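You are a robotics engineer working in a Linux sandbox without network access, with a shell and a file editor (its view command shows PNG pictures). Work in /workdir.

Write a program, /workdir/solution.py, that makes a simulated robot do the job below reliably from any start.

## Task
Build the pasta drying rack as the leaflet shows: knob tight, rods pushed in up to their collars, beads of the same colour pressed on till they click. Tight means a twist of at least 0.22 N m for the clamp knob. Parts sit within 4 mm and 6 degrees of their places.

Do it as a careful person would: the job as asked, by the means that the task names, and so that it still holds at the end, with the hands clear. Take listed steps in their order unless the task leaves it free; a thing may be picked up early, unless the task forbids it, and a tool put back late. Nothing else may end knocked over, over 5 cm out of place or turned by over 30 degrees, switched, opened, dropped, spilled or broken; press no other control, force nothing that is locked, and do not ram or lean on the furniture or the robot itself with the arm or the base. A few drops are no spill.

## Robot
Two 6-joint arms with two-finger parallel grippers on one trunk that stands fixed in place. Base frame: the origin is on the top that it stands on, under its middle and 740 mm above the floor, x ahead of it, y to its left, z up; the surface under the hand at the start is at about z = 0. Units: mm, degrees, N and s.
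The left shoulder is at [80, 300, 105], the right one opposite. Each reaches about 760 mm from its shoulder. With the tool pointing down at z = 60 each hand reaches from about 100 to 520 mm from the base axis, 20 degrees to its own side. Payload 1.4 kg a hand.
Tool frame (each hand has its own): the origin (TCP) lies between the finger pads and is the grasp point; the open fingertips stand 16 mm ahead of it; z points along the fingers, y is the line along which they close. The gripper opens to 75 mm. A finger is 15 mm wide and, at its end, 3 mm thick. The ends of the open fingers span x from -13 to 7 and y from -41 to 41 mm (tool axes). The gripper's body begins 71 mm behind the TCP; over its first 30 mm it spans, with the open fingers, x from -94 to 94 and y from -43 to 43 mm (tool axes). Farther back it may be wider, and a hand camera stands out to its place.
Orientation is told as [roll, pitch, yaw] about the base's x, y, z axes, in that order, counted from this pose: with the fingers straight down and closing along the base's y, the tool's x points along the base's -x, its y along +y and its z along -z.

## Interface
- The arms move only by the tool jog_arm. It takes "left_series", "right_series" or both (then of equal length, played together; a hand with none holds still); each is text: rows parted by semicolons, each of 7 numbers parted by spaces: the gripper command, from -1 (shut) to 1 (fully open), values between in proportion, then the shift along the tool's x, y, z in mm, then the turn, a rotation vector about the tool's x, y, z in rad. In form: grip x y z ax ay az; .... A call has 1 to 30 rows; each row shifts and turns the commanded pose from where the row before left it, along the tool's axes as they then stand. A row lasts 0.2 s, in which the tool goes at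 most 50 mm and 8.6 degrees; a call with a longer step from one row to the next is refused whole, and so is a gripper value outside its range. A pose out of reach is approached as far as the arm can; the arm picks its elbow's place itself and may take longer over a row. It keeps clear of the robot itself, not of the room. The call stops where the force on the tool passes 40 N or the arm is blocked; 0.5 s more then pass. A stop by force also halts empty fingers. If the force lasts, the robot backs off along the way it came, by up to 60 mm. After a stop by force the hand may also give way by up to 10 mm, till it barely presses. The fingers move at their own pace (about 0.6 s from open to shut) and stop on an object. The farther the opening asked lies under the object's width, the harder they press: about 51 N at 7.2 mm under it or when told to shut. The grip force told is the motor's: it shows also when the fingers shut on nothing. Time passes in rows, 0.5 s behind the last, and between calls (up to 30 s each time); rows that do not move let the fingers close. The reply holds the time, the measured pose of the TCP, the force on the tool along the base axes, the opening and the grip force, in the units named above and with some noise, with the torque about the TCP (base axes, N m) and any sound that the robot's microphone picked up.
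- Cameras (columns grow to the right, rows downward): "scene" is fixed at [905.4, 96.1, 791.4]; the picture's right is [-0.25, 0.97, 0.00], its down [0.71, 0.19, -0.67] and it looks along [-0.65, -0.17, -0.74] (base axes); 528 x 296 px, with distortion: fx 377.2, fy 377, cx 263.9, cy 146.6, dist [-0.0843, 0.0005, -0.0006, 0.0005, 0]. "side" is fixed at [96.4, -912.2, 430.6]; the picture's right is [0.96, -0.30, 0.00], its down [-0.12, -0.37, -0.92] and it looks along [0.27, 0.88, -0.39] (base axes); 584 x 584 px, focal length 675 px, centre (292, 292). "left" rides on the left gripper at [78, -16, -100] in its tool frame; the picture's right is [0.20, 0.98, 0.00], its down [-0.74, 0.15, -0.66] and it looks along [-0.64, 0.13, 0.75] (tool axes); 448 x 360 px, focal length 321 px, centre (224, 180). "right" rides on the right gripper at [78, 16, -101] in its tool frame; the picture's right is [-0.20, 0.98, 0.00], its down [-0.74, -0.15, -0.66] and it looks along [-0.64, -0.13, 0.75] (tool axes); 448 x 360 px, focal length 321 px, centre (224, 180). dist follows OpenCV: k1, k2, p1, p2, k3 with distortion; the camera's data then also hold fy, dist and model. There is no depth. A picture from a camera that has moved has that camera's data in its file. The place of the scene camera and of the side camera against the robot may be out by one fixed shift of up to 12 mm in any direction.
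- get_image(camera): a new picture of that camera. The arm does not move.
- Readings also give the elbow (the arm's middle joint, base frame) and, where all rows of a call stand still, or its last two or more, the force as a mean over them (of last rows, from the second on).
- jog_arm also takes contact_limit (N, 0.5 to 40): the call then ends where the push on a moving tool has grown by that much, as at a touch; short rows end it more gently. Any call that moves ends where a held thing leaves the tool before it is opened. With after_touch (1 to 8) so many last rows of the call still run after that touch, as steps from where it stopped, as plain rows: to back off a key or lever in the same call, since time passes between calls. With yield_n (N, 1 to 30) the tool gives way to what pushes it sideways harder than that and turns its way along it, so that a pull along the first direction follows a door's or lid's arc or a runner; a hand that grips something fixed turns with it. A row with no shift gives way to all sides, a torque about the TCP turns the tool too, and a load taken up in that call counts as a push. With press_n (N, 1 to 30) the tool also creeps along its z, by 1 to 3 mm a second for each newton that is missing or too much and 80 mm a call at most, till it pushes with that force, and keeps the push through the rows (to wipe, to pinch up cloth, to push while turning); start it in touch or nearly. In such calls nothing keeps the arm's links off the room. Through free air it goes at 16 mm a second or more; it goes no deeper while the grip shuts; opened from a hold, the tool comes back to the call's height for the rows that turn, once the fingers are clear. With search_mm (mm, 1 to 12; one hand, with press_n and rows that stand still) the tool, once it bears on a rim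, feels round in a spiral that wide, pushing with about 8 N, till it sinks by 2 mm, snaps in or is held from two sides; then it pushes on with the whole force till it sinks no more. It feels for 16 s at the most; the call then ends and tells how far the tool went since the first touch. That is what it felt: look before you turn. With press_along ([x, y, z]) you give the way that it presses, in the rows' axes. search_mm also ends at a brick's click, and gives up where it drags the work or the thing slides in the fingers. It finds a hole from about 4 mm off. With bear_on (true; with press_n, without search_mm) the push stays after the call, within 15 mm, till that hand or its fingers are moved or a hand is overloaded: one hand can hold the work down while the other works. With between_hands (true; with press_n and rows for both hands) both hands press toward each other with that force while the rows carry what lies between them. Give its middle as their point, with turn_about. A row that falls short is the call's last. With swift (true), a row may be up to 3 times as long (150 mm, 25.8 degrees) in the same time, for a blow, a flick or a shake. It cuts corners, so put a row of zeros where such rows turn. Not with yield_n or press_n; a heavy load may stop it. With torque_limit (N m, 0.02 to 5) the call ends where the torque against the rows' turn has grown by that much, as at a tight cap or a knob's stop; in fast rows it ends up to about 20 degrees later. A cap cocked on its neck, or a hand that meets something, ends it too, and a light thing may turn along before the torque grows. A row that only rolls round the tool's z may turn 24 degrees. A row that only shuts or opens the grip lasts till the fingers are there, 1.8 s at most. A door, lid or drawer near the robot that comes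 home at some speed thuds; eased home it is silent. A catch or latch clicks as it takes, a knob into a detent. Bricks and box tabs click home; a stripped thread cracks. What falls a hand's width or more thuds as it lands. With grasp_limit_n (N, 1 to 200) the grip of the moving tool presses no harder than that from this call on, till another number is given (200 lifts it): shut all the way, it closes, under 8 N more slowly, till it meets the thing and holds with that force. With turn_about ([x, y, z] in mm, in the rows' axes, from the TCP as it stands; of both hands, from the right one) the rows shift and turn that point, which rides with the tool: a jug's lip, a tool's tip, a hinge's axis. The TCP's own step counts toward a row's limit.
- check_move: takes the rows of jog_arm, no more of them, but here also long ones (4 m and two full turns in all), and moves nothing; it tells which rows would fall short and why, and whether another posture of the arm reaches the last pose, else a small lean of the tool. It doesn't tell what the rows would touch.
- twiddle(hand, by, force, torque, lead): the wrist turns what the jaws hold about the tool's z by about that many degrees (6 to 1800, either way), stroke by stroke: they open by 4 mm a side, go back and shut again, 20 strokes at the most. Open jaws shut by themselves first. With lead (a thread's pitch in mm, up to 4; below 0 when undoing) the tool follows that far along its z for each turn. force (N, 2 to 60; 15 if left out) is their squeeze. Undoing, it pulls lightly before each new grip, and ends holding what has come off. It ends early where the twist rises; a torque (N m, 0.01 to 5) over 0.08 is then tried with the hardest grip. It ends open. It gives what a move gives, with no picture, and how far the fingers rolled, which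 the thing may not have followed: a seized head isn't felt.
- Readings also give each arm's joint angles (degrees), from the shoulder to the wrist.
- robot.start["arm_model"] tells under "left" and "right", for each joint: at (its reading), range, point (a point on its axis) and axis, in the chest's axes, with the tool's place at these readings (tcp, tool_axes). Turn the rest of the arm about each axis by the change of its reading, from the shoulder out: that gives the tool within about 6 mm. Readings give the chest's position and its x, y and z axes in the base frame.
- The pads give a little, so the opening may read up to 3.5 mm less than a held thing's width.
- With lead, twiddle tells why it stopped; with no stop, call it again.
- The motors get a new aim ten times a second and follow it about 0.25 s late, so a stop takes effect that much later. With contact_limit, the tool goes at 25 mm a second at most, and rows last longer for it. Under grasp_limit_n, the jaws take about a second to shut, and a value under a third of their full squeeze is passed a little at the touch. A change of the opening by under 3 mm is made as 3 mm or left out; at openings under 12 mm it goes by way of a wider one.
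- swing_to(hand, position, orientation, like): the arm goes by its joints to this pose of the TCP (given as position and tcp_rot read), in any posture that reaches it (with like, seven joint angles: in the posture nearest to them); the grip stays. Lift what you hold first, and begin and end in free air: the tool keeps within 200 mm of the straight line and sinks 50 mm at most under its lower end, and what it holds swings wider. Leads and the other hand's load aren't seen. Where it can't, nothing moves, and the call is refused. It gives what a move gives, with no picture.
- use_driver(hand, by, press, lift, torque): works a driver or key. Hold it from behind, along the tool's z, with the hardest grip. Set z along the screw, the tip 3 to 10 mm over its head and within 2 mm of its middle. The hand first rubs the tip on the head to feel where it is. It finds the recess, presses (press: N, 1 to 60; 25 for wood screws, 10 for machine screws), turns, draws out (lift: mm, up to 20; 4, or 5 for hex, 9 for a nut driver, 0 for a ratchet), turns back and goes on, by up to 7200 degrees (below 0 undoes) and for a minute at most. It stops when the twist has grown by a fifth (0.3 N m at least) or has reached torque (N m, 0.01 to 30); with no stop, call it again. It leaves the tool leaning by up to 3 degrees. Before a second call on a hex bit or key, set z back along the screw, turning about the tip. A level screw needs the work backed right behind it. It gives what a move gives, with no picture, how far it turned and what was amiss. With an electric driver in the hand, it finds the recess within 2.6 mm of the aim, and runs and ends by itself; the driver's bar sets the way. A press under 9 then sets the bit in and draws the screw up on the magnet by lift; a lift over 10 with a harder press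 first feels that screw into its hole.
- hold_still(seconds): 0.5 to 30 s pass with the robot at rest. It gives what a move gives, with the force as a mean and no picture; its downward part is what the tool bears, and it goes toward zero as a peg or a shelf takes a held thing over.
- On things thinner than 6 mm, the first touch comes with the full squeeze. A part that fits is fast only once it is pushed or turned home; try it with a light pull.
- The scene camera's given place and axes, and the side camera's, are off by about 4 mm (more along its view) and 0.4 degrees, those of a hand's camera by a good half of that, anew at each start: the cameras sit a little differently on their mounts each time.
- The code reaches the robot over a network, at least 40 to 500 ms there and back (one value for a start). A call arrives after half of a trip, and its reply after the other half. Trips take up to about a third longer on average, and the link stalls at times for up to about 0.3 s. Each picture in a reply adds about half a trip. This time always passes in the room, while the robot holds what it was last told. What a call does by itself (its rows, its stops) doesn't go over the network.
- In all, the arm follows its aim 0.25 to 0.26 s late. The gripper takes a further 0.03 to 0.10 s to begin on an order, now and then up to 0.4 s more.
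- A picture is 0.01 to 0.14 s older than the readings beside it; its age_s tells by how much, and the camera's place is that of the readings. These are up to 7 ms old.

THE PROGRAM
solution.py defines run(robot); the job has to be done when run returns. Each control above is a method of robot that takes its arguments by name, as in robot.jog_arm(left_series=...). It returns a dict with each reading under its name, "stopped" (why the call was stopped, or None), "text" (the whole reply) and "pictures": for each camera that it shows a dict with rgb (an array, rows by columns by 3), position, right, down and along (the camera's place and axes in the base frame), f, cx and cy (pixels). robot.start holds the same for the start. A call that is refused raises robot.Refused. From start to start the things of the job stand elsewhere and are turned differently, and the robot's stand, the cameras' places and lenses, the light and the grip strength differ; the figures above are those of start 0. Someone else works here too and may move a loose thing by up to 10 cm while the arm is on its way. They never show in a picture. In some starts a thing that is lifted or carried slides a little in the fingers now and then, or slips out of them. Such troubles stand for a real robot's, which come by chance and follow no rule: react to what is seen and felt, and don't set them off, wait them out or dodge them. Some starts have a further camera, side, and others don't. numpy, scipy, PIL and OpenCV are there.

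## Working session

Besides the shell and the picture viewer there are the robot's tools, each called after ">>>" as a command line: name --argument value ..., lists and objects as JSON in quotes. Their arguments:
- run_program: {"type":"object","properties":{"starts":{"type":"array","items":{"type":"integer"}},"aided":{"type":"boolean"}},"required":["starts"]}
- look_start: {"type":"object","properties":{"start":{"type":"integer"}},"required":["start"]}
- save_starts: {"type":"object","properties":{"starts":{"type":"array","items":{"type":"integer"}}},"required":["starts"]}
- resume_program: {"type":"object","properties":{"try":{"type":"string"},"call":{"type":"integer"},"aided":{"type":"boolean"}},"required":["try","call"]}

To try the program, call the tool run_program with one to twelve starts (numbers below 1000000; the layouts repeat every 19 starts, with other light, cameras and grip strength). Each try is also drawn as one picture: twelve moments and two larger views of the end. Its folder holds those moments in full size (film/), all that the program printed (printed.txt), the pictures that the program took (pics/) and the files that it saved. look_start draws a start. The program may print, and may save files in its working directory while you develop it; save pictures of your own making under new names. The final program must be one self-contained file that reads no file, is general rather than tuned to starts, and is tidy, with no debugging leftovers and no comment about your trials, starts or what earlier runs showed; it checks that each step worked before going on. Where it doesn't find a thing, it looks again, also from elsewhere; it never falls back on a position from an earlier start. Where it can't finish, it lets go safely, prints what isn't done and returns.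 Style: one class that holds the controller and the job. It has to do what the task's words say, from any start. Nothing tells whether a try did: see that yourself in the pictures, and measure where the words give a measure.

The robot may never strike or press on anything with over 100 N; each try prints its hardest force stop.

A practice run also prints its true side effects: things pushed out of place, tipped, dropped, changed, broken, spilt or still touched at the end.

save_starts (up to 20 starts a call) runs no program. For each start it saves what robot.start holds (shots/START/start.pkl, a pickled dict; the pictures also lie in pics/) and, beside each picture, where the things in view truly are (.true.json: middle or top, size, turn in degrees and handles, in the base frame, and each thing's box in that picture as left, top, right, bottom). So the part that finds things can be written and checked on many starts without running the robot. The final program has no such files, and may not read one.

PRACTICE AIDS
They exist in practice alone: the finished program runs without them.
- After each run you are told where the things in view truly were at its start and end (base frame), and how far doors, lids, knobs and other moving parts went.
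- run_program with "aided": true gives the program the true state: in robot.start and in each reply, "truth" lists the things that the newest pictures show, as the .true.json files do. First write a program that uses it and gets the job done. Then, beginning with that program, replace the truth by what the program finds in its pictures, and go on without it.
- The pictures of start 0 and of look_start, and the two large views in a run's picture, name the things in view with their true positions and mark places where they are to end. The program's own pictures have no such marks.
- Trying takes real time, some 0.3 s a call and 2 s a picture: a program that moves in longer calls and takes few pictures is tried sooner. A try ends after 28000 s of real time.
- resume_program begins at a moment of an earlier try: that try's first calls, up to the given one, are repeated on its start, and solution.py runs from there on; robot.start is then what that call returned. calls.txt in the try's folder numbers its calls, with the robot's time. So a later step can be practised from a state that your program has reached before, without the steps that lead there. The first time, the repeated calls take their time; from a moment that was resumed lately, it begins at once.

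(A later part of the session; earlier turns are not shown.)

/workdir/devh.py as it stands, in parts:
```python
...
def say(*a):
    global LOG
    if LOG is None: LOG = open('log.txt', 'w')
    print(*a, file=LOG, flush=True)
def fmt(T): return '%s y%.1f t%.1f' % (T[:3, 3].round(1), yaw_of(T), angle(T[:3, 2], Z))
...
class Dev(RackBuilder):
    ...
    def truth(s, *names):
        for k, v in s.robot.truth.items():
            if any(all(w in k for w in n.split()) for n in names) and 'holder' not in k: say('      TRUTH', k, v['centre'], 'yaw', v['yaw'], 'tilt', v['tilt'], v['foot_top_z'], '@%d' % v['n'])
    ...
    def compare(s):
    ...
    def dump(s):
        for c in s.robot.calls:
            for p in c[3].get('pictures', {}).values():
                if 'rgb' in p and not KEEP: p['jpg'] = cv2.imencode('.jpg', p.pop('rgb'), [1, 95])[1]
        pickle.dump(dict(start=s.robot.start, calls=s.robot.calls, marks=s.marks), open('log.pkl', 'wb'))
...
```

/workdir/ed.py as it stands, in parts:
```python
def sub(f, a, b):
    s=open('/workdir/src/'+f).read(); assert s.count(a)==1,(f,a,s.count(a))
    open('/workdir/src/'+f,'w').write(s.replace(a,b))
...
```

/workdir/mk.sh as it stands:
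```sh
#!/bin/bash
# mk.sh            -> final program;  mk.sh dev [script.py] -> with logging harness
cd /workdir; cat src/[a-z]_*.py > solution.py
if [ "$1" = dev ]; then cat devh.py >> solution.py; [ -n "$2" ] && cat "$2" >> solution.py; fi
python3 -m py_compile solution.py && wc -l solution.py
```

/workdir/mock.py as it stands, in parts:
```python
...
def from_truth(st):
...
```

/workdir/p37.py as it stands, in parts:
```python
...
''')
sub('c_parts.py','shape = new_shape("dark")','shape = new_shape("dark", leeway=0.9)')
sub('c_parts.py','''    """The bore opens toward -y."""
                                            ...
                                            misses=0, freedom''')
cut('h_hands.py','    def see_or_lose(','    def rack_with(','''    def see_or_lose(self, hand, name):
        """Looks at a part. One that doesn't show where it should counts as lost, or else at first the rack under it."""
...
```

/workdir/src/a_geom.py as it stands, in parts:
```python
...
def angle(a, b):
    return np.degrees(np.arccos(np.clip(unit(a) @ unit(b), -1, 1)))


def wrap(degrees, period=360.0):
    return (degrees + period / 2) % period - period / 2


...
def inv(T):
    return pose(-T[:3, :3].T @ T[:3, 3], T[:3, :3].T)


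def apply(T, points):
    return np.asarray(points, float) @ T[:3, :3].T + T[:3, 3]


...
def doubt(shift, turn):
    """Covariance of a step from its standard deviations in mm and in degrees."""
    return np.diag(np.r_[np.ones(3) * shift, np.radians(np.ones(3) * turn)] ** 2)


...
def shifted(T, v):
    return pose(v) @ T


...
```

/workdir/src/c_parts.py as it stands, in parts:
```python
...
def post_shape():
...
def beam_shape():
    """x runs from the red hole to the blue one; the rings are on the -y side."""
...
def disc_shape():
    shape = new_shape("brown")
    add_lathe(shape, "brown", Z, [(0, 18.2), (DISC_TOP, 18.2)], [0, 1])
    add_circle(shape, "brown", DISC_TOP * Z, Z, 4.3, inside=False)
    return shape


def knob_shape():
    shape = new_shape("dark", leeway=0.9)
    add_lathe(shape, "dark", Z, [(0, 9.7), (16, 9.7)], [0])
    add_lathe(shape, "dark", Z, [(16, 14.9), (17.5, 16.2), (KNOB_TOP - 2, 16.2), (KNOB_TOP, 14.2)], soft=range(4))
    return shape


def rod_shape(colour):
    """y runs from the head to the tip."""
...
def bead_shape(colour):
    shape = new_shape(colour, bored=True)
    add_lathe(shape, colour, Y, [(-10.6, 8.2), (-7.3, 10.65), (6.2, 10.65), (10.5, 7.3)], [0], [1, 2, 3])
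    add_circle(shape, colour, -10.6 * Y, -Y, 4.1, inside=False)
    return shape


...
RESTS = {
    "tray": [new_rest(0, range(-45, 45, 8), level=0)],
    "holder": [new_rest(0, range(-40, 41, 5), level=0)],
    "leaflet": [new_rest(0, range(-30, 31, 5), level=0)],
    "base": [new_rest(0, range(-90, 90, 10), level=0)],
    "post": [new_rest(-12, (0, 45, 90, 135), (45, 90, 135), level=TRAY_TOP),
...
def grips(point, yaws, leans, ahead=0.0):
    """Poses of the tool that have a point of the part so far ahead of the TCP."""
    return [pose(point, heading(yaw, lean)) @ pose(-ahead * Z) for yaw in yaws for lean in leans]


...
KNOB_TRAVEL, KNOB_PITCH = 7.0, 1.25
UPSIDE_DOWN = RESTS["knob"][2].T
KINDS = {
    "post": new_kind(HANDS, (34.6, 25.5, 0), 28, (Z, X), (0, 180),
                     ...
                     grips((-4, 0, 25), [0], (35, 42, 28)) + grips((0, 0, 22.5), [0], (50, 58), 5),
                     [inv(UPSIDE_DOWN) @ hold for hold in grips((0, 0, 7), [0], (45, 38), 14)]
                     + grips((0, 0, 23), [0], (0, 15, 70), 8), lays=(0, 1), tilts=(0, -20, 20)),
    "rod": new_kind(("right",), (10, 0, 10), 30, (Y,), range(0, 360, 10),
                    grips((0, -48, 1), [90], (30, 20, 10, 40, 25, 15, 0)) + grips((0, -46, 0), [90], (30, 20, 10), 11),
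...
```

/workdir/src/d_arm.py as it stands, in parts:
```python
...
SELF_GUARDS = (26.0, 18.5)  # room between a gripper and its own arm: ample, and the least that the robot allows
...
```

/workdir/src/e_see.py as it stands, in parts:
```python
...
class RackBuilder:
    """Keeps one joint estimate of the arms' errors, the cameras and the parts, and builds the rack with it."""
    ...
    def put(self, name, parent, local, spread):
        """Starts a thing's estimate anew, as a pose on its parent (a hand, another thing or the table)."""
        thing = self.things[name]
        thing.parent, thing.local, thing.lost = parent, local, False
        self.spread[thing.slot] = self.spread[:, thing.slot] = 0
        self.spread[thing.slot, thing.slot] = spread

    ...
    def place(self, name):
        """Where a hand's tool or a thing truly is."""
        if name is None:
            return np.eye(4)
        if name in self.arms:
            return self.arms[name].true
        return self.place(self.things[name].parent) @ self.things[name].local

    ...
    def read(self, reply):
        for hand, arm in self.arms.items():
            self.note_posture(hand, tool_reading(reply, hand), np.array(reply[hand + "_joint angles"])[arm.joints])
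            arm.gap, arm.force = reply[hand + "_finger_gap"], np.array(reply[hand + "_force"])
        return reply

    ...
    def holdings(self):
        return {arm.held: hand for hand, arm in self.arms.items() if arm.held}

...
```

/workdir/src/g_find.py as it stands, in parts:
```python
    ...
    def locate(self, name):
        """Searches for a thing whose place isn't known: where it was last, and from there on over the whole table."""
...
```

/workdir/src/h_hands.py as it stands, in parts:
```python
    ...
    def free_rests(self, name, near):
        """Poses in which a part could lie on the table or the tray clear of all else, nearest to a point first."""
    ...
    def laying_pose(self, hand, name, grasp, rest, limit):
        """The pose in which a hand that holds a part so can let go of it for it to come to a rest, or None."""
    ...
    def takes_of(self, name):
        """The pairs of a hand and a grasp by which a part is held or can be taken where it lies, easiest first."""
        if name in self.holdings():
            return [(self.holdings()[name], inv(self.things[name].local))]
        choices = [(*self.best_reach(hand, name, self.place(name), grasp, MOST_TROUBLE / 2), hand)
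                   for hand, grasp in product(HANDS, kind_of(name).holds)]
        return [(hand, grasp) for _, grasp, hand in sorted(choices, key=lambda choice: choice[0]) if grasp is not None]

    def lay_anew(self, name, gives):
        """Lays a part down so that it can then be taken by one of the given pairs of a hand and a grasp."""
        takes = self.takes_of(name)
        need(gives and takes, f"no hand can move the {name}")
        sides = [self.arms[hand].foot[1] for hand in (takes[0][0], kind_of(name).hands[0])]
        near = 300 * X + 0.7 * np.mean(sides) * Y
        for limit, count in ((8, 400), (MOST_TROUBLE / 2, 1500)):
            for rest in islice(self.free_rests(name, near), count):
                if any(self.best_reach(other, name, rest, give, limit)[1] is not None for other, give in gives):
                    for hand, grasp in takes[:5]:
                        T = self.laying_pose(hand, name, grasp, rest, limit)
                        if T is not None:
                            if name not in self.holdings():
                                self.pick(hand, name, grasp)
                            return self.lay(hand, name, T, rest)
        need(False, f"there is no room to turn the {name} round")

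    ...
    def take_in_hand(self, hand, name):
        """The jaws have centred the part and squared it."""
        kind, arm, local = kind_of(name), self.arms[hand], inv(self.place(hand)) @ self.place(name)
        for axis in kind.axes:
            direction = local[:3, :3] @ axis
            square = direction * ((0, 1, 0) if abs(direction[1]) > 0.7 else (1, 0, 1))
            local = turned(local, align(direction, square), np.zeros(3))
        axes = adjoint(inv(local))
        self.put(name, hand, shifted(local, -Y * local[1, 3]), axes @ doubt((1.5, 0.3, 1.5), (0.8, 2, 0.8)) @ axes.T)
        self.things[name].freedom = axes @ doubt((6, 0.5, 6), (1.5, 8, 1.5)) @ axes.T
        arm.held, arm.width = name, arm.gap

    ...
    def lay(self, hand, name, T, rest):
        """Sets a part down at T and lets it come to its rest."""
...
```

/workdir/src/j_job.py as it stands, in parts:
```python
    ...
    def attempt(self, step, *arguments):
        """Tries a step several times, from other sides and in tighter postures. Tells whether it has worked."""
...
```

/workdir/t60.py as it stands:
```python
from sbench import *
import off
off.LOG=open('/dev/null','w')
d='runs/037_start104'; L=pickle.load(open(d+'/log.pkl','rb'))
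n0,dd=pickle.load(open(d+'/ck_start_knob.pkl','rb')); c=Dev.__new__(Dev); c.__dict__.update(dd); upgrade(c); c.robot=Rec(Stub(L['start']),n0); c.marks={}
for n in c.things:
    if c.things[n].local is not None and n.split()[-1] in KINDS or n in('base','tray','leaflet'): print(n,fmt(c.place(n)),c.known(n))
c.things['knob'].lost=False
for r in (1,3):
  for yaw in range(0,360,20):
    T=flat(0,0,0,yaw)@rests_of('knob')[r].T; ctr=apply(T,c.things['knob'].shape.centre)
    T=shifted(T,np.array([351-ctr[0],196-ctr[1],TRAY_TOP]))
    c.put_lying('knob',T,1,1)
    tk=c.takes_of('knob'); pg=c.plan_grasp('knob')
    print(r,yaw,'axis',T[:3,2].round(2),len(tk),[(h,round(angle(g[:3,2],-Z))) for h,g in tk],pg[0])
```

View /workdir/runs/038_start113/film.png

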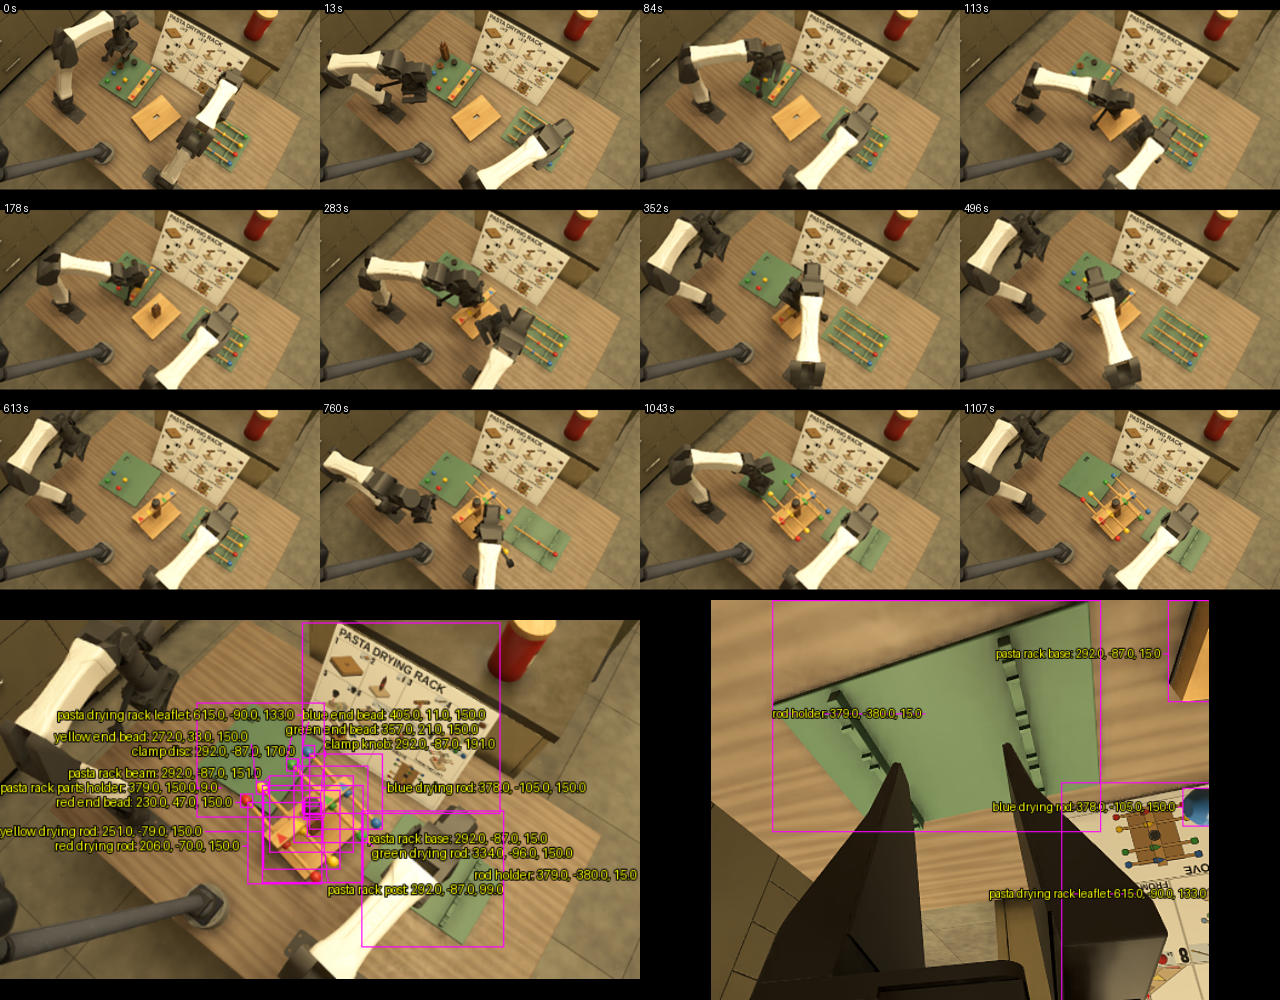

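```bash
cd /workdir; python3 - <<'E'
from ed import *
sub('c_parts','''UPSIDE_DOWN = RESTS["knob"][2].T
''','''KNOB_HOLDS = ([inv(RESTS["knob"][2].T) @ hold for hold in grips((0, 0, 7), [0], (45, 38), 14)]
              + grips((0, 0, 23), [0], (0, 15, 70, 90, 110, -70, -90, -110), 8)
              + [inv(RESTS["knob"][1].T) @ hold for hold in grips((15, 0, 16.2), (90, -90), [0], 14)])
''')
sub('c_parts','''                     [inv(UPSIDE_DOWN) @ hold for hold in grips((0, 0, 7), [0], (45, 38), 14)]
                     + grips((0, 0, 23), [0], (0, 15, 70), 8), lays=(0, 1), tilts=(0, -20, 20)),
''','''                     KNOB_HOLDS, lays=(0, 1), tilts=(0, -20, 20)),
''')
sub('h_hands','''        self.put(name, hand, shifted(local, -Y * local[1, 3]), axes @ doubt((1.5, 0.3, 1.5), (0.8, 2, 0.8)) @ axes.T)
''','''        local = shifted(local, -Y * apply(local, self.things[name].shape.centre))
        self.put(name, hand, local, axes @ doubt((1.5, 0.3, 1.5), (0.8, 2, 0.8)) @ axes.T)
''')
E
cat ed.py; grep -n "centre" src/a_geom.py; python3 - <<'E'
from off import *
for n,s in dict(post=post_shape(),beam=beam_shape(),disc=disc_shape(),knob=knob_shape(),rod=rod_shape('red'),bead=bead_shape('red')).items(): print(n,s.centre)
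E
sed -i 's/\[(h,round(angle(g\[:3,2\],-Z))) for h,g in tk\]/[h[0]+str(round(angle(g[:3,2],-Z)))+"A"*int(abs(g[2,1])>.5) for h,g in tk]/' t60.py; time python3 t60.py | tail -36
```

```text
def sub(f, a, b):
    s=open('/workdir/src/'+f).read(); assert s.count(a)==1,(f,a,s.count(a))
    open('/workdir/src/'+f,'w').write(s.replace(a,b))
def cut(f, a, b, new):
    s=open('/workdir/src/'+f).read(); i=s.index(a); j=s.index(b,i) if b else len(s)
    open('/workdir/src/'+f,'w').write(s[:i]+new+s[j:])
155:                           solids=[], cloud=np.zeros((0, 3)), centre=np.zeros(3), radius=0.0,
170:    shape.centre, shape.radius = (shape.low + shape.high) / 2, np.linalg.norm(shape.high - shape.low) / 2
218:def add_circle(shape, paint, centre, axis, radius, inside=True):
221:    add_edge_points(shape, paint, centre + radius * out, np.cross(axis, out), axis, axis, -out if inside else out)
286:        share = np.clip(rays @ (shape.centre - start) / (rays * rays).sum(1), 0, 1)[:, None]
287:        if not (np.linalg.norm(start + share * rays - shape.centre, axis=1) < shape.radius + 2).any():
302:    centres = [apply(T, shape.centre) for shape, T in (first, second)]
303:    if np.linalg.norm(centres[0] - centres[1]) > first[0].radius + second[0].radius + limit:
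318:    return local[..., :2] / depth * view.f + view.centre
post [ 0.    0.   90.15]
beam [0. 0. 0.]
disc [0. 0. 6.]
knob [ 0.  0. 15.]
rod [0.   0.15 0.  ]
bead [ 0.   -0.05  0.  ]
1 0 axis [1. 0. 0.] 0 [] None
1 20 axis [0.94 0.34 0.  ] 0 [] None
1 40 axis [0.77 0.64 0.  ] 0 [] None
1 60 axis [0.5  0.87 0.  ] 2 ['l70', 'l58'] left
1 80 axis [0.17 0.98 0.  ] 2 ['l70', 'l58'] left
1 100 axis [-0.17  0.98  0.  ] 1 ['l70'] None
1 120 axis [-0.5   0.87  0.  ] 0 [] None
1 140 axis [-0.77  0.64  0.  ] 0 [] None
1 160 axis [-0.94  0.34  0.  ] 0 [] None
1 180 axis [-1.  0.  0.] 1 ['r58'] right
1 200 axis [-0.94 -0.34  0.  ] 0 [] None
1 220 axis [-0.77 -0.64  0.  ] 0 [] None
1 240 axis [-0.5  -0.87  0.  ] 1 ['l70'] None
1 260 axis [-0.17 -0.98  0.  ] 1 ['l70'] None
1 280 axis [ 0.17 -0.98  0.  ] 1 ['l70'] None
1 300 axis [ 0.5  -0.87  0.  ] 1 ['r58'] right
1 320 axis [ 0.77 -0.64  0.  ] 0 [] None
1 340 axis [ 0.94 -0.34  0.  ] 0 [] None
3 0 axis [0.94 0.   0.34] 1 ['l70'] None
3 20 axis [0.88 0.32 0.34] 2 ['l70', 'l58'] left
3 40 axis [0.72 0.6  0.34] 3 ['l70', 'l58', 'l50'] left
3 60 axis [0.47 0.81 0.34] 5 ['l70', 'l58', 'l50', 'l42', 'l35'] left
3 80 axis [0.16 0.93 0.34] 5 ['l70', 'l35', 'l58', 'l42', 'l50'] left
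3 100 axis [-0.16  0.93  0.34] 4 ['l70', 'l58', 'l50', 'l42'] left
3 120 axis [-0.47  0.81  0.34] 0 [] None
3 140 axis [-0.72  0.6   0.34] 0 [] None
3 160 axis [-0.88  0.32  0.34] 0 [] None
3 180 axis [-0.94  0.    0.34] 1 ['r42'] right
3 200 axis [-0.88 -0.32  0.34] 0 [] None
3 220 axis [-0.72 -0.6   0.34] 2 ['l70', 'l58'] left
3 240 axis [-0.47 -0.81  0.34] 4 ['l70', 'l58', 'l42', 'l50'] left
3 260 axis [-0.16 -0.93  0.34] 4 ['l70', 'l58', 'l50', 'l42'] left
3 280 axis [ 0.16 -0.93  0.34] 3 ['l70', 'l58', 'l50'] left
3 300 axis [ 0.47 -0.81  0.34] 3 ['l70', 'r35', 'l58'] right
3 320 axis [ 0.72 -0.6   0.34] 1 ['l70'] None
3 340 axis [ 0.88 -0.32  0.34] 1 ['l70'] NoneTraceback (most recent call last):
  File "<stdin>", line 2, in <module>
  File "/workdir/ed.py", line 2, in sub
    s=open('/workdir/src/'+f).read(); assert s.count(a)==1,(f,a,s.count(a))
      ~~~~^^^^^^^^^^^^^^^^^^^
FileNotFoundError: [Errno 2] No such file or directory: '/workdir/src/c_parts'

real	0m47.317s
user	0m47.385s
sys	0m0.061s
```

```bash
cd /workdir; python3 - <<'E'
from ed import *
sub('c_parts.py','''UPSIDE_DOWN = RESTS["knob"][2].T
''','''KNOB_HOLDS = ([inv(RESTS["knob"][2].T) @ hold for hold in grips((0, 0, 7), [0], (45, 38), 14)]
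              + grips((0, 0, 23), [0], (0, 15, 70, 90, 110, -70, -90, -110), 8)
              + [inv(RESTS["knob"][1].T) @ hold for hold in grips((15, 0, 16.2), (90, -90), [0], 14)])
''')
sub('c_parts.py','''                     [inv(UPSIDE_DOWN) @ hold for hold in grips((0, 0, 7), [0], (45, 38), 14)]
                     + grips((0, 0, 23), [0], (0, 15, 70), 8), lays=(0, 1), tilts=(0, -20, 20)),
''','''                     KNOB_HOLDS, lays=(0, 1), tilts=(0, -20, 20)),
''')
sub('h_hands.py','''        self.put(name, hand, shifted(local, -Y * local[1, 3]), axes @ doubt((1.5, 0.3, 1.5), (0.8, 2, 0.8)) @ axes.T)
''','''        local = shifted(local, -Y * apply(local, self.things[name].shape.centre))
        self.put(name, hand, local, axes @ doubt((1.5, 0.3, 1.5), (0.8, 2, 0.8)) @ axes.T)
''')
E
time python3 t60.py | tail -36; sed -n 1,60p src/a_geom.py | grep -n -A4 "def heading"
```

```text
1 0 axis [1. 0. 0.] 5 ['l90', 'l110', 'l90A', 'l90A', 'r90A'] None
1 20 axis [0.94 0.34 0.  ] 5 ['l90', 'l110', 'l90A', 'r90A', 'l90A'] None
1 40 axis [0.77 0.64 0.  ] 5 ['l90A', 'l90', 'l110', 'l110', 'l90'] None
1 60 axis [0.5  0.87 0.  ] 8 ['l90A', 'l90', 'l110', 'l70', 'l90', 'l110', 'l70', 'l58'] left
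1 80 axis [0.17 0.98 0.  ] 8 ['l90A', 'l90', 'l110', 'l70', 'l90', 'l70', 'l110', 'l58'] left
1 100 axis [-0.17  0.98  0.  ] 7 ['l90A', 'r90A', 'l90', 'l70', 'l90', 'l70', 'l110'] None
1 120 axis [-0.5   0.87  0.  ] 5 ['r90A', 'l90', 'l90A', 'l70', 'l90A'] None
1 140 axis [-0.77  0.64  0.  ] 5 ['r90A', 'l90', 'l70', 'l90A', 'l90A'] None
1 160 axis [-0.94  0.34  0.  ] 5 ['l90', 'l70', 'r90A', 'l90A', 'l90A'] None
1 180 axis [-1.  0.  0.] 6 ['l90', 'l70', 'l90A', 'l90A', 'r90A', 'r58'] right
1 200 axis [-0.94 -0.34  0.  ] 5 ['l90', 'l70', 'l90A', 'r90A', 'l90A'] None
1 220 axis [-0.77 -0.64  0.  ] 5 ['l90A', 'l70', 'l90', 'l110', 'l90'] None
1 240 axis [-0.5  -0.87  0.  ] 7 ['l90A', 'l110', 'l90', 'l70', 'l90', 'l110', 'l70'] None
1 260 axis [-0.17 -0.98  0.  ] 7 ['l90A', 'l90', 'l70', 'l110', 'l90', 'l110', 'l70'] None
1 280 axis [ 0.17 -0.98  0.  ] 7 ['l90A', 'r90A', 'l90', 'l110', 'l110', 'l90', 'l70'] None
1 300 axis [ 0.5  -0.87  0.  ] 6 ['r90A', 'l90', 'l110', 'l90A', 'r58', 'l90A'] right
1 320 axis [ 0.77 -0.64  0.  ] 5 ['r90A', 'l90', 'l110', 'l90A', 'l90A'] None
1 340 axis [ 0.94 -0.34  0.  ] 5 ['l90', 'l110', 'r90A', 'l90A', 'l90A'] None
3 0 axis [0.94 0.   0.34] 5 ['l70', 'l90', 'l110', 'l90A', 'l90A'] None
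3 20 axis [0.88 0.32 0.34] 7 ['l70', 'l90', 'l110', 'r110', 'l58', 'l90A', 'r90A'] left
3 40 axis [0.72 0.6  0.34] 11 ['r110', 'l70', 'l90', 'l110', 'l90', 'l58', 'l90A', 'r90A', 'l70', 'l50', 'r90A'] left
3 60 axis [0.47 0.81 0.34] 13 ['r110', 'l70', 'l90', 'l110', 'l70', 'l58', 'l90', 'l50', 'l42', 'l90A', 'r90A', 'r90A', 'l35'] left
3 80 axis [0.16 0.93 0.34] 12 ['r110', 'l90', 'l70', 'l70', 'l90', 'l35', 'l58', 'l42', 'l50', 'l90A', 'r90A', 'r90A'] left
3 100 axis [-0.16  0.93  0.34] 9 ['r110', 'l70', 'l70', 'l58', 'l50', 'l42', 'l90', 'l90A', 'r90A'] left
3 120 axis [-0.47  0.81  0.34] 5 ['l70', 'l90', 'r110', 'l90A', 'l90A'] None
3 140 axis [-0.72  0.6   0.34] 2 ['l70', 'r90'] None
3 160 axis [-0.88  0.32  0.34] 1 ['l70'] None
3 180 axis [-0.94  0.    0.34] 2 ['l70', 'r42'] right
3 200 axis [-0.88 -0.32  0.34] 4 ['l70', 'l90', 'l90A', 'l90A'] None
3 220 axis [-0.72 -0.6   0.34] 5 ['l70', 'l90', 'l70', 'l58', 'l90A'] left
3 240 axis [-0.47 -0.81  0.34] 8 ['l90', 'l70', 'l70', 'l90', 'l58', 'l42', 'l50', 'l90A'] left
3 260 axis [-0.16 -0.93  0.34] 9 ['l70', 'l90', 'l110', 'l90', 'l70', 'l58', 'l50', 'l90A', 'l42'] left
3 280 axis [ 0.16 -0.93  0.34] 8 ['l70', 'l90', 'l110', 'l58', 'l90', 'l70', 'l90A', 'l50'] left
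3 300 axis [ 0.47 -0.81  0.34] 6 ['l70', 'l90', 'l110', 'r35', 'l58', 'l90A'] right
3 320 axis [ 0.72 -0.6   0.34] 5 ['l70', 'l90', 'l110', 'l90A', 'l90A'] None
3 340 axis [ 0.88 -0.32  0.34] 6 ['l70', 'l90', 'l110', 'l90A', 'l90A', 'r90'] None
real	1m12.613s
user	1m12.644s
sys	0m0.092s
```

```bash
cd /workdir; cp src_bak38/c_parts.py src_bak38/h_hands.py src/; python3 - <<'E'
from ed import *
sub('c_parts.py','''                     + grips((0, 0, 23), [0], (0, 15, 70), 8), lays=(0, 1), tilts=(0, -20, 20)),
''','''                     + grips((0, 0, 23), [0], (0, 15, 70, 90, 110, -70, -90, -110), 8), (0, 1), (0, -20, 20)),
''')
sub('h_hands.py','''        """Lays a part down so that it can then be taken by one of the given pairs of a hand and a grasp."""
        takes = self.takes_of(name)
''','''        """Lays a part down so that it can then be taken by one of the given pairs of a hand and a grasp.

        One that no hand can take even in tight postures has to be looked for anew."""
        takes = self.takes_of(name)
        self.things[name].lost |= not takes and self.guard == min(SELF_GUARDS)
''')
E
cat > s39.py <<'E'
def script(c):
    A = lambda *a: RackBuilder.attempt(c, *a)
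    c.attempt(c.survey); c.attempt(c.fit, 'post')
    seed = int(abs(c.place('base')[0, 3]) * 10) % 4
    def awkward(d):
        c.locate('knob')
        for _ in range(3):
            takes = c.takes_of('knob')
            for rest in islice(c.free_rests('knob', np.array((330, 200, 0))), 300):
                if abs(rest[2, 2]) < 0.5 and abs(wrap(np.degrees(np.arctan2(rest[1, 2], rest[0, 2])) - d)) < 8:
                    for hand, grasp in takes[:6]:
                        T = c.laying_pose(hand, 'knob', grasp, rest, 10)
                        if T is not None:
                            if 'knob' not in c.holdings(): c.pick(hand, 'knob', grasp)
                            say('   AWKWARD LAY', d, 'hold', round(angle(grasp[:3, 2], -Z)))
                            try: c.lay(hand, 'knob', T, rest)
                            except RuntimeError: pass
                            return
            c.lay_anew('knob', [('left', g) for g in grips((0, 0, 23), [0], (90, -90), 8)] if abs(c.place('knob')[2, 2]) > .5 or 'knob' in c.holdings() else [])
    for d in [(0, 135, 210), (135, 330, 30), (330, 165, 0), (165, 15, 120)][seed]:
        say('=== STEP awkward', d, 't%.0f cpu%.0f' % (c.robot.t, time.process_time())); r = A(awkward, d); say('=== END', r); c.compare()
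        c.things['knob'].lost = 'knob' not in c.holdings()
        say('=== STEP fetch', 't%.0f cpu%.0f' % (c.robot.t, time.process_time())); r = A(c.fetch, 'knob'); say('=== END', r, 't%.0f' % c.robot.t); c.compare(); c.dump()
        print('direction', d, 'fetched', r)
_pick = Dev.pick
def pick(s, hand, name, grasp):
    say('   PICK', hand, name, 'lean', round(angle(grasp[:3, 2], -Z)), fmt(s.place(name))); s.truth(name); _pick(s, hand, name, grasp); s.truth(name)
Dev.pick = pick
E
grep -n "def need" -A4 src/a_geom.py; diff -r src src_bak38; ./mk.sh dev s39.py; cat mock.py | head -60
```

```text
19:def need(condition, complaint):
20-    """Ends the present attempt at a step unless the condition holds."""
21-    if not condition:
22-        raise RuntimeError(complaint)
23-
diff -r src/c_parts.py src_bak38/c_parts.py
222c222
<                      + grips((0, 0, 23), [0], (0, 15, 70, 90, 110, -70, -90, -110), 8), (0, 1), (0, -20, 20)),
---
>                      + grips((0, 0, 23), [0], (0, 15, 70), 8), lays=(0, 1), tilts=(0, -20, 20)),
diff -r src/h_hands.py src_bak38/h_hands.py
81,83c81
<         """Lays a part down so that it can then be taken by one of the given pairs of a hand and a grasp.
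< 
<         One that no hand can take even in tight postures has to be looked for anew."""
---
>         """Lays a part down so that it can then be taken by one of the given pairs of a hand and a grasp."""
85d82
<         self.things[name].lost |= not takes and self.guard == min(SELF_GUARDS)
2449 solution.py
# kinematic stand-in for the robot, to test the planning offline
from off import *
class Fake:
    Refused=RuntimeError
    def __init__(s,c): s.c=c; s.n=0; s.t=0; s.truth={}; s.calls=[]; s.strokes=0
    def reply(s):
        r=dict(stopped=None,text='',time=s.t,pictures={})
        for h,a in s.c.arms.items():
            q=np.zeros(7); q[a.joints]=a.q; T=a.reading
            r.update({h+'_position':T[:3,3],h+'_tcp_rot':Rotation.from_matrix(T[:3,:3]@TOOL_DOWN).as_euler('xyz',degrees=True),h+'_joint angles':q,h+'_finger_gap':a.gap,h+'_force':np.zeros(3),h+'_moment':[0,0,.6],h+'_finger_force':0})
        return r
    def jog_arm(s,**k):
        s.n+=1; r=s.reply()
        for h,a in s.c.arms.items():
            if h+'_series' not in k: continue
            T=a.command; q=a.q
            for i,row in enumerate(k[h+'_series'].split(';')):
                v=np.array(row.split(),float); T=nudge(T,v[1:]); q2=solve_joints(a,T,q); s.t+=.2
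                assert size_of(v[1:])[0]<=50 and size_of(v[1:])[1]<=8.6,size_of(v[1:])
                if q2 is None or joint_room(a,q2)<0: r['text']='out of reach: row %d'%(i+1); T=chain(a,q)[0]; break
                q=q2
            Q=np.zeros(7); Q[a.joints]=q; gap=(v[0]+1)/2*FULL_GAP
            for n,t in sorted(s.c.things.items(),key=lambda e:e[0]!='knob'):
                kind=KINDS.get(n.split()[-1])
                if kind and t.local is not None and gap<5 and gap_between((t.shape,s.c.place(n)),(tube_shape(np.zeros(3),14*Z,3),s.c.place(h)),5)<3: gap=width_in(n,inv(s.c.place(n))@s.c.place(h))-1
            if a.held and v[0]==-1: gap=a.width
            r.update({h+'_position':T[:3,3],h+'_tcp_rot':Rotation.from_matrix(T[:3,:3]@TOOL_DOWN).as_euler('xyz',degrees=True),h+'_joint angles':Q,h+'_finger_gap':gap})
        if 'torque_limit' in k:
            s.strokes+=1
            if s.strokes>22: r['stopped']='torque'
        if len(k)==2 and 'left_series' in k and 'right_series' in k: r['heard']='snap'
        s.t+=.5; return r
def mock(c):
    c.robot=Fake(c); c.marks={}; c.look=lambda hand,*names: {n:True for n in names}; c.dump=lambda:None; return c
def LEAN(T):
    d=T['clamp disc']; tr=truth_poses(T)['tray']; l=apply(inv(tr),d['centre']); k=np.abs(l[:2]).argmax(); out=tr[:3,k]*np.sign(l[k])
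    return pose(d['centre'],spin(np.cross(Z,out),d['tilt']))@pose(-6*Z)
def from_truth(st):
    d,T=load(st); c=Dev(Rec(SimpleNamespace(start=d,Refused=RuntimeError))); mock(c)
    for n,P in truth_poses(T).items():
        if n=='knob' and T['clamp knob']['foot_top_z'][0]<5: P=pose((*P[:2,3],0))@UPSIDE_DOWN
        if n=='disc' and T['clamp disc']['tilt']>20: P=LEAN(T)
        c.put_lying(n,P,1,.3)
    for h,a in c.arms.items():
        q=c.lookout(h,-10); a.q=q; a.command=a.reading=chain(a,q)[0]; c.refresh(h)
    c.passed=['survey']; return c
```

```bash
cd /workdir; python3 - <<'E'
from ed import *
sub('c_parts.py','''-110), 8), (0, 1), (0, -20, 20)),
''','''-110), 8),
                     lays=(0, 1), tilts=(0, -20, 20)),
''')
E
./mk.sh dev s39.py; cat > t61.py <<'E'
from mock import *
import off
g=Dev.attempt.__globals__
exec(open('s39.py').read(),g)
st=int(sys.argv[1]); c=from_truth(st); g['LOG']=open('v/mock%d.txt'%st,'w')
def locate(name): c.things[name].lost=False
c.locate=locate
t=time.process_time(); g['script'](c); print('cpu',time.process_time()-t)
E
(timeout 550 python3 t61.py 9 > v/o9.txt 2>&1 &  timeout 550 python3 t61.py 5 > v/o5.txt 2>&1; wait); cat v/o9.txt v/o5.txt; grep -h -E "STEP|END|PICK|LAID|AWK|FAIL" v/mock9.txt v/mock5.txt | cut -c1-150
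```

```text
2450 solution.py
direction 165 fetched True
direction 15 fetched True
direction 120 fetched True
cpu 17.692927768
direction 165 fetched True
direction 15 fetched True
direction 120 fetched True
cpu 17.406736459999998
=== STEP fit_post t0 cpu1 05:38:08
   PICK left post lean 32 [415. 279.   4.] y-2.0 t0.0
=== END fit_post True
=== STEP awkward 165 t25 cpu2
   PICK left knob lean 135 [542. 236.  30.] y0.0 t180.0
   AWKWARD LAY 165 hold 135
=== END True
=== STEP fetch t54 cpu8
   PICK left knob lean 90 [280.  370.   16.2] y165.0 t90.0
   LAID knob [350.  195.   32.2] y75.0 t90.0 cpu 3
   PICK left knob lean 58 [350.  195.   32.2] y75.0 t90.0
=== END True t86
=== STEP awkward 15 t86 cpu12
   AWKWARD LAY 15 hold 58
=== END True
=== STEP fetch t95 cpu13
   PICK left knob lean 90 [350.  195.   32.2] y15.0 t90.0
   LAID knob [350.  195.   32.2] y75.0 t90.0 cpu 3
   PICK left knob lean 58 [350.  195.   32.2] y75.0 t90.0
=== END True t121
=== STEP awkward 120 t121 cpu16
   AWKWARD LAY 120 hold 58
=== END True
=== STEP fetch t130 cpu18
   PICK left knob lean 58 [315.  370.   16.2] y120.0 t90.0
=== END True t139
=== STEP fit_post t0 cpu1 05:38:08
   PICK left post lean 32 [413. 276.   4.] y0.0 t0.0
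=== END fit_post True
=== STEP awkward 165 t26 cpu2
   PICK left knob lean 35 [349. 204.  16.] y-55.0 t0.0
   AWKWARD LAY 165 hold 35
=== END True
=== STEP fetch t58 cpu11
   PICK left knob lean 58 [175.  125.   16.2] y165.0 t90.0
=== END True t67
=== STEP awkward 15 t67 cpu12
   AWKWARD LAY 15 hold 58
=== END True
=== STEP fetch t83 cpu13
   PICK left knob lean 90 [350.  195.   32.2] y15.0 t90.0
   LAID knob [350.  195.   32.2] y75.0 t90.0 cpu 3
   PICK left knob lean 58 [350.  195.   32.2] y75.0 t90.0
=== END True t109
=== STEP awkward 120 t109 cpu16
   AWKWARD LAY 120 hold 58
=== END True
=== STEP fetch t118 cpu17
   PICK left knob lean 58 [315.  335.   16.2] y120.0 t90.0
=== END True t127
```

>>> run_program --starts '[123,104,100,101]' --aided true

```text
start 123: the program ran to its end; ended at 412 s after 182 calls; force stops 0; side effects: pr knob is still touched; picture: runs/039_start123/film.png
truly, at the start (base frame, mm): pasta rack base middle [246.0, -32.0, 15.0], turned 97.0 degrees; pasta rack post middle [415.0, 279.0, 95.0], turned -92.0 degrees; pasta rack beam middle [316.0, 139.0, 29.0], turned 83.0 degrees; clamp disc middle [360.0, 282.0, 22.0], turned -92.0 degrees; red drying rod middle [318.0, -324.0, 29.0], turned 4.0 degrees; yellow drying rod middle [368.0, -320.0, 29.0], turned 4.0 degrees; green drying rod middle [418.0, -316.0, 29.0], turned 4.0 degrees; blue drying rod middle [268.0, -328.0, 29.0], turned 4.0 degrees; clamp knob middle [542.0, 236.0, 15.0], turned 85.0 degrees; red end bead middle [247.0, 211.0, 26.0], turned 157.0 degrees; yellow end bead middle [302.0, 209.0, 26.0], turned 157.0 degrees; green end bead middle [250.0, 286.0, 26.0], turned 157.0 degrees; blue end bead middle [305.0, 284.0, 26.0],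 turned 157.0 degrees; rod holder middle [343.0, -322.0, 15.0], turned -86.0 degrees; pasta rack parts holder middle [331.0, 198.0, 9.0], turned -92.0 degrees; pasta drying rack leaflet middle [565.0, -40.0, 133.0], turned -90.0 degrees
truly, at the end (base frame, mm): pasta rack base middle [246.0, -32.0, 15.0], turned 97.0 degrees; pasta rack post middle [246.0, -32.0, 99.0], turned -84.0 degrees; pasta rack beam middle [316.0, 139.0, 29.0], turned 83.0 degrees; clamp disc middle [360.0, 282.0, 22.0], turned -92.0 degrees; red drying rod middle [318.0, -324.0, 29.0], turned 4.0 degrees; yellow drying rod middle [368.0, -320.0, 29.0], turned 4.0 degrees; green drying rod middle [418.0, -316.0, 29.0], turned 4.0 degrees; blue drying rod middle [268.0, -328.0, 29.0], turned 4.0 degrees; clamp knob middle [411.0, 245.0, 62.0], turned -161.0 degrees; red end bead middle [247.0, 211.0, 26.0], turned 158.0 degrees; yellow end bead middle [302.0, 209.0, 26.0], turned 158.0 degrees; green end bead middle [250.0, 286.0, 26.0], turned 158.0 degrees; blue end bead middle [305.0, 284.0, 26.0], turned 158.0 degrees; pasta rack parts holder middle [331.0, 198.0, 9.0], turned -92.0 degrees; rod holder middle [343.0, -322.0, 15.0], turned -86.0 degrees; pasta drying rack leaflet middle [565.0, -40.0, 133.0], turned -90.0 degrees
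Trouble: the knob is not where it was
direction 165 fetched True
direction 15 fetched True
direction 120 fetched True
calls 182 pics 65 cpu 102

start 104: the program ran to its end; ended at 572 s after 250 calls; force stops 0; side effects: pr knob is still touched; picture: runs/039_start104/film.png
truly, at the start (base frame, mm): pasta rack base middle [246.0, -32.0, 15.0], turned 97.0 degrees; pasta rack post middle [415.0, 279.0, 95.0], turned -92.0 degrees; pasta rack beam middle [316.0, 139.0, 29.0], turned 83.0 degrees; clamp disc middle [360.0, 282.0, 22.0], turned -92.0 degrees; red drying rod middle [318.0, -324.0, 29.0], turned 4.0 degrees; yellow drying rod middle [368.0, -320.0, 29.0], turned 4.0 degrees; green drying rod middle [418.0, -316.0, 29.0], turned 4.0 degrees; blue drying rod middle [268.0, -328.0, 29.0], turned 4.0 degrees; clamp knob middle [542.0, 236.0, 15.0], turned 85.0 degrees; red end bead middle [247.0, 211.0, 26.0], turned 157.0 degrees; yellow end bead middle [302.0, 209.0, 26.0], turned 157.0 degrees; green end bead middle [250.0, 286.0, 26.0], turned 157.0 degrees; blue end bead middle [305.0, 284.0, 26.0], turned 157.0 degrees; rod holder middle [343.0, -322.0, 15.0], turned -86.0 degrees; pasta rack parts holder middle [331.0, 198.0, 9.0], turned -92.0 degrees; pasta drying rack leaflet middle [565.0, -40.0, 133.0], turned -90.0 degrees
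truly, at the end (base frame, mm): pasta rack base middle [246.0, -32.0, 15.0], turned 97.0 degrees; pasta rack post middle [246.0, -32.0, 99.0], turned -84.0 degrees; pasta rack beam middle [316.0, 139.0, 29.0], turned 83.0 degrees; clamp disc middle [360.0, 282.0, 22.0], turned -92.0 degrees; red drying rod middle [318.0, -324.0, 29.0], turned 4.0 degrees; yellow drying rod middle [368.0, -320.0, 29.0], turned 4.0 degrees; green drying rod middle [418.0, -316.0, 29.0], turned 4.0 degrees; blue drying rod middle [268.0, -328.0, 29.0], turned 4.0 degrees; clamp knob middle [353.0, 211.0, 61.0], turned -15.0 degrees; red end bead middle [247.0, 211.0, 26.0], turned 158.0 degrees; yellow end bead middle [302.0, 209.0, 26.0], turned 158.0 degrees; green end bead middle [250.0, 286.0, 26.0], turned 158.0 degrees; blue end bead middle [305.0, 284.0, 26.0], turned 158.0 degrees; pasta rack parts holder middle [331.0, 198.0, 9.0], turned -92.0 degrees; rod holder middle [343.0, -322.0, 15.0], turned -86.0 degrees; pasta drying rack leaflet middle [565.0, -40.0, 133.0], turned -90.0 degrees
Trouble: the knob is not where it was
Trouble: the knob is not where it was
Trouble: the knob is not where it was
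Trouble: the knob is not where it was
direction 0 fetched True
direction 135 fetched True
Trouble: the knob is not where it was
direction 210 fetched True
calls 250 pics 86 cpu 150

start 100: the program ran to its end; ended at 313 s after 160 calls; force stops 0; side effects: pr knob is still touched; picture: runs/039_start100/film.png
truly, at the start (base frame, mm): pasta rack base middle [312.0, -37.0, 15.0], turned -83.0 degrees; pasta rack post middle [413.0, 276.0, 95.0], turned -90.0 degrees; pasta rack beam middle [332.0, 112.0, 29.0], turned -90.0 degrees; clamp disc middle [358.0, 276.0, 22.0], turned -90.0 degrees; red drying rod middle [316.0, -284.0, 29.0], turned 2.0 degrees; yellow drying rod middle [366.0, -283.0, 29.0], turned 2.0 degrees; green drying rod middle [416.0, -281.0, 29.0], turned 2.0 degrees; blue drying rod middle [266.0, -286.0, 29.0], turned 2.0 degrees; clamp knob middle [349.0, 204.0, 31.0], turned -55.0 degrees; red end bead middle [248.0, 202.0, 26.0], turned 159.0 degrees; yellow end bead middle [303.0, 202.0, 26.0], turned 159.0 degrees; green end bead middle [248.0, 277.0, 26.0], turned 159.0 degrees; blue end bead middle [303.0, 277.0, 26.0], turned 159.0 degrees; rod holder middle [340.0, -284.0, 15.0], turned -88.0 degrees; pasta rack parts holder middle [332.0, 192.0, 9.0], turned -90.0 degrees; pasta drying rack leaflet middle [565.0, -40.0, 133.0], turned -90.0 degrees
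truly, at the end (base frame, mm): pasta rack base middle [312.0, -37.0, 15.0], turned -83.0 degrees; pasta rack post middle [313.0, -37.0, 99.0], turned -84.0 degrees; pasta rack beam middle [332.0, 112.0, 29.0], turned -90.0 degrees; clamp disc middle [358.0, 276.0, 22.0], turned -90.0 degrees; red drying rod middle [316.0, -284.0, 29.0], turned 2.0 degrees; yellow drying rod middle [366.0, -283.0, 29.0], turned 2.0 degrees; green drying rod middle [416.0, -281.0, 29.0], turned 2.0 degrees; blue drying rod middle [266.0, -286.0, 29.0], turned 2.0 degrees; clamp knob middle [363.0, 201.0, 58.0], turned -39.0 degrees; red end bead middle [248.0, 202.0, 26.0], turned 160.0 degrees; yellow end bead middle [303.0, 202.0, 26.0], turned 160.0 degrees; green end bead middle [248.0, 277.0, 26.0], turned 160.0 degrees; blue end bead middle [303.0, 277.0, 26.0], turned 160.0 degrees; pasta rack parts holder middle [332.0, 192.0, 9.0], turned -90.0 degrees; rod holder middle [340.0, -284.0, 15.0], turned -88.0 degrees; pasta drying rack leaflet middle [565.0, -40.0, 133.0], turned -90.0 degrees
direction 135 fetched True
Trouble: the knob is not where it was
direction 330 fetched True
direction 30 fetched True
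calls 160 pics 57 cpu 81

start 101: the program ran to its end; ended at 536 s after 229 calls; force stops 0; side effects: pr knob is still touched; picture: runs/039_start101/film.png
truly, at the start (base frame, mm): pasta rack base middle [387.0, -1.0, 15.0], turned -93.0 degrees; pasta rack post middle [452.0, 331.0, 95.0], turned -86.0 degrees; pasta rack beam middle [385.0, 160.0, 29.0], turned -86.0 degrees; clamp disc middle [491.0, 264.0, 22.0], turned 158.0 degrees; red drying rod middle [369.0, -305.0, 29.0], turned -3.0 degrees; yellow drying rod middle [419.0, -308.0, 29.0], turned -3.0 degrees; green drying rod middle [469.0, -311.0, 29.0], turned -3.0 degrees; blue drying rod middle [319.0, -302.0, 29.0], turned -3.0 degrees; clamp knob middle [396.0, 239.0, 31.0], turned -30.0 degrees; red end bead middle [293.0, 244.0, 26.0], turned 164.0 degrees; yellow end bead middle [348.0, 248.0, 26.0], turned 164.0 degrees; green end bead middle [288.0, 318.0, 26.0], turned 164.0 degrees; blue end bead middle [342.0, 322.0, 26.0], turned 164.0 degrees; rod holder middle [393.0, -306.0, 15.0], turned -93.0 degrees; pasta rack parts holder middle [379.0, 240.0, 9.0], turned -86.0 degrees; pasta drying rack leaflet middle [617.0, -1.0, 133.0], turned -91.0 degrees
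truly, at the end (base frame, mm): pasta rack base middle [387.0, -1.0, 15.0], turned -93.0 degrees; pasta rack post middle [387.0, -1.0, 99.0], turned -94.0 degrees; pasta rack beam middle [393.0, 189.0, 29.0], turned -87.0 degrees; clamp disc middle [491.0, 264.0, 22.0], turned 158.0 degrees; red drying rod middle [369.0, -305.0, 29.0], turned -3.0 degrees; yellow drying rod middle [419.0, -308.0, 29.0], turned -3.0 degrees; green drying rod middle [469.0, -311.0, 29.0], turned -3.0 degrees; blue drying rod middle [319.0, -302.0, 29.0], turned -3.0 degrees; clamp knob middle [413.0, 280.0, 61.0], turned -160.0 degrees; red end bead middle [293.0, 244.0, 26.0], turned 164.0 degrees; yellow end bead middle [348.0, 248.0, 26.0], turned 164.0 degrees; green end bead middle [288.0, 318.0, 26.0], turned 164.0 degrees; blue end bead middle [342.0, 322.0, 26.0], turned 165.0 degrees; pasta rack parts holder middle [379.0, 240.0, 9.0], turned -86.0 degrees; rod holder middle [393.0, -306.0, 15.0], turned -93.0 degrees; pasta drying rack leaflet middle [617.0, -1.0, 133.0], turned -91.0 degrees
direction 165 fetched True
Trouble: the knob is not where it was
Trouble: the knob is not where it was
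Trouble: the knob is not where it was
Trouble: the knob is not where it was
Trouble: the knob is not where it was
Trouble: the knob is not where it was
Trouble: the knob is not where it was
Trouble: the knob is not where it was
direction 15 fetched True
direction 120 fetched True
calls 229 pics 80 cpu 192
```

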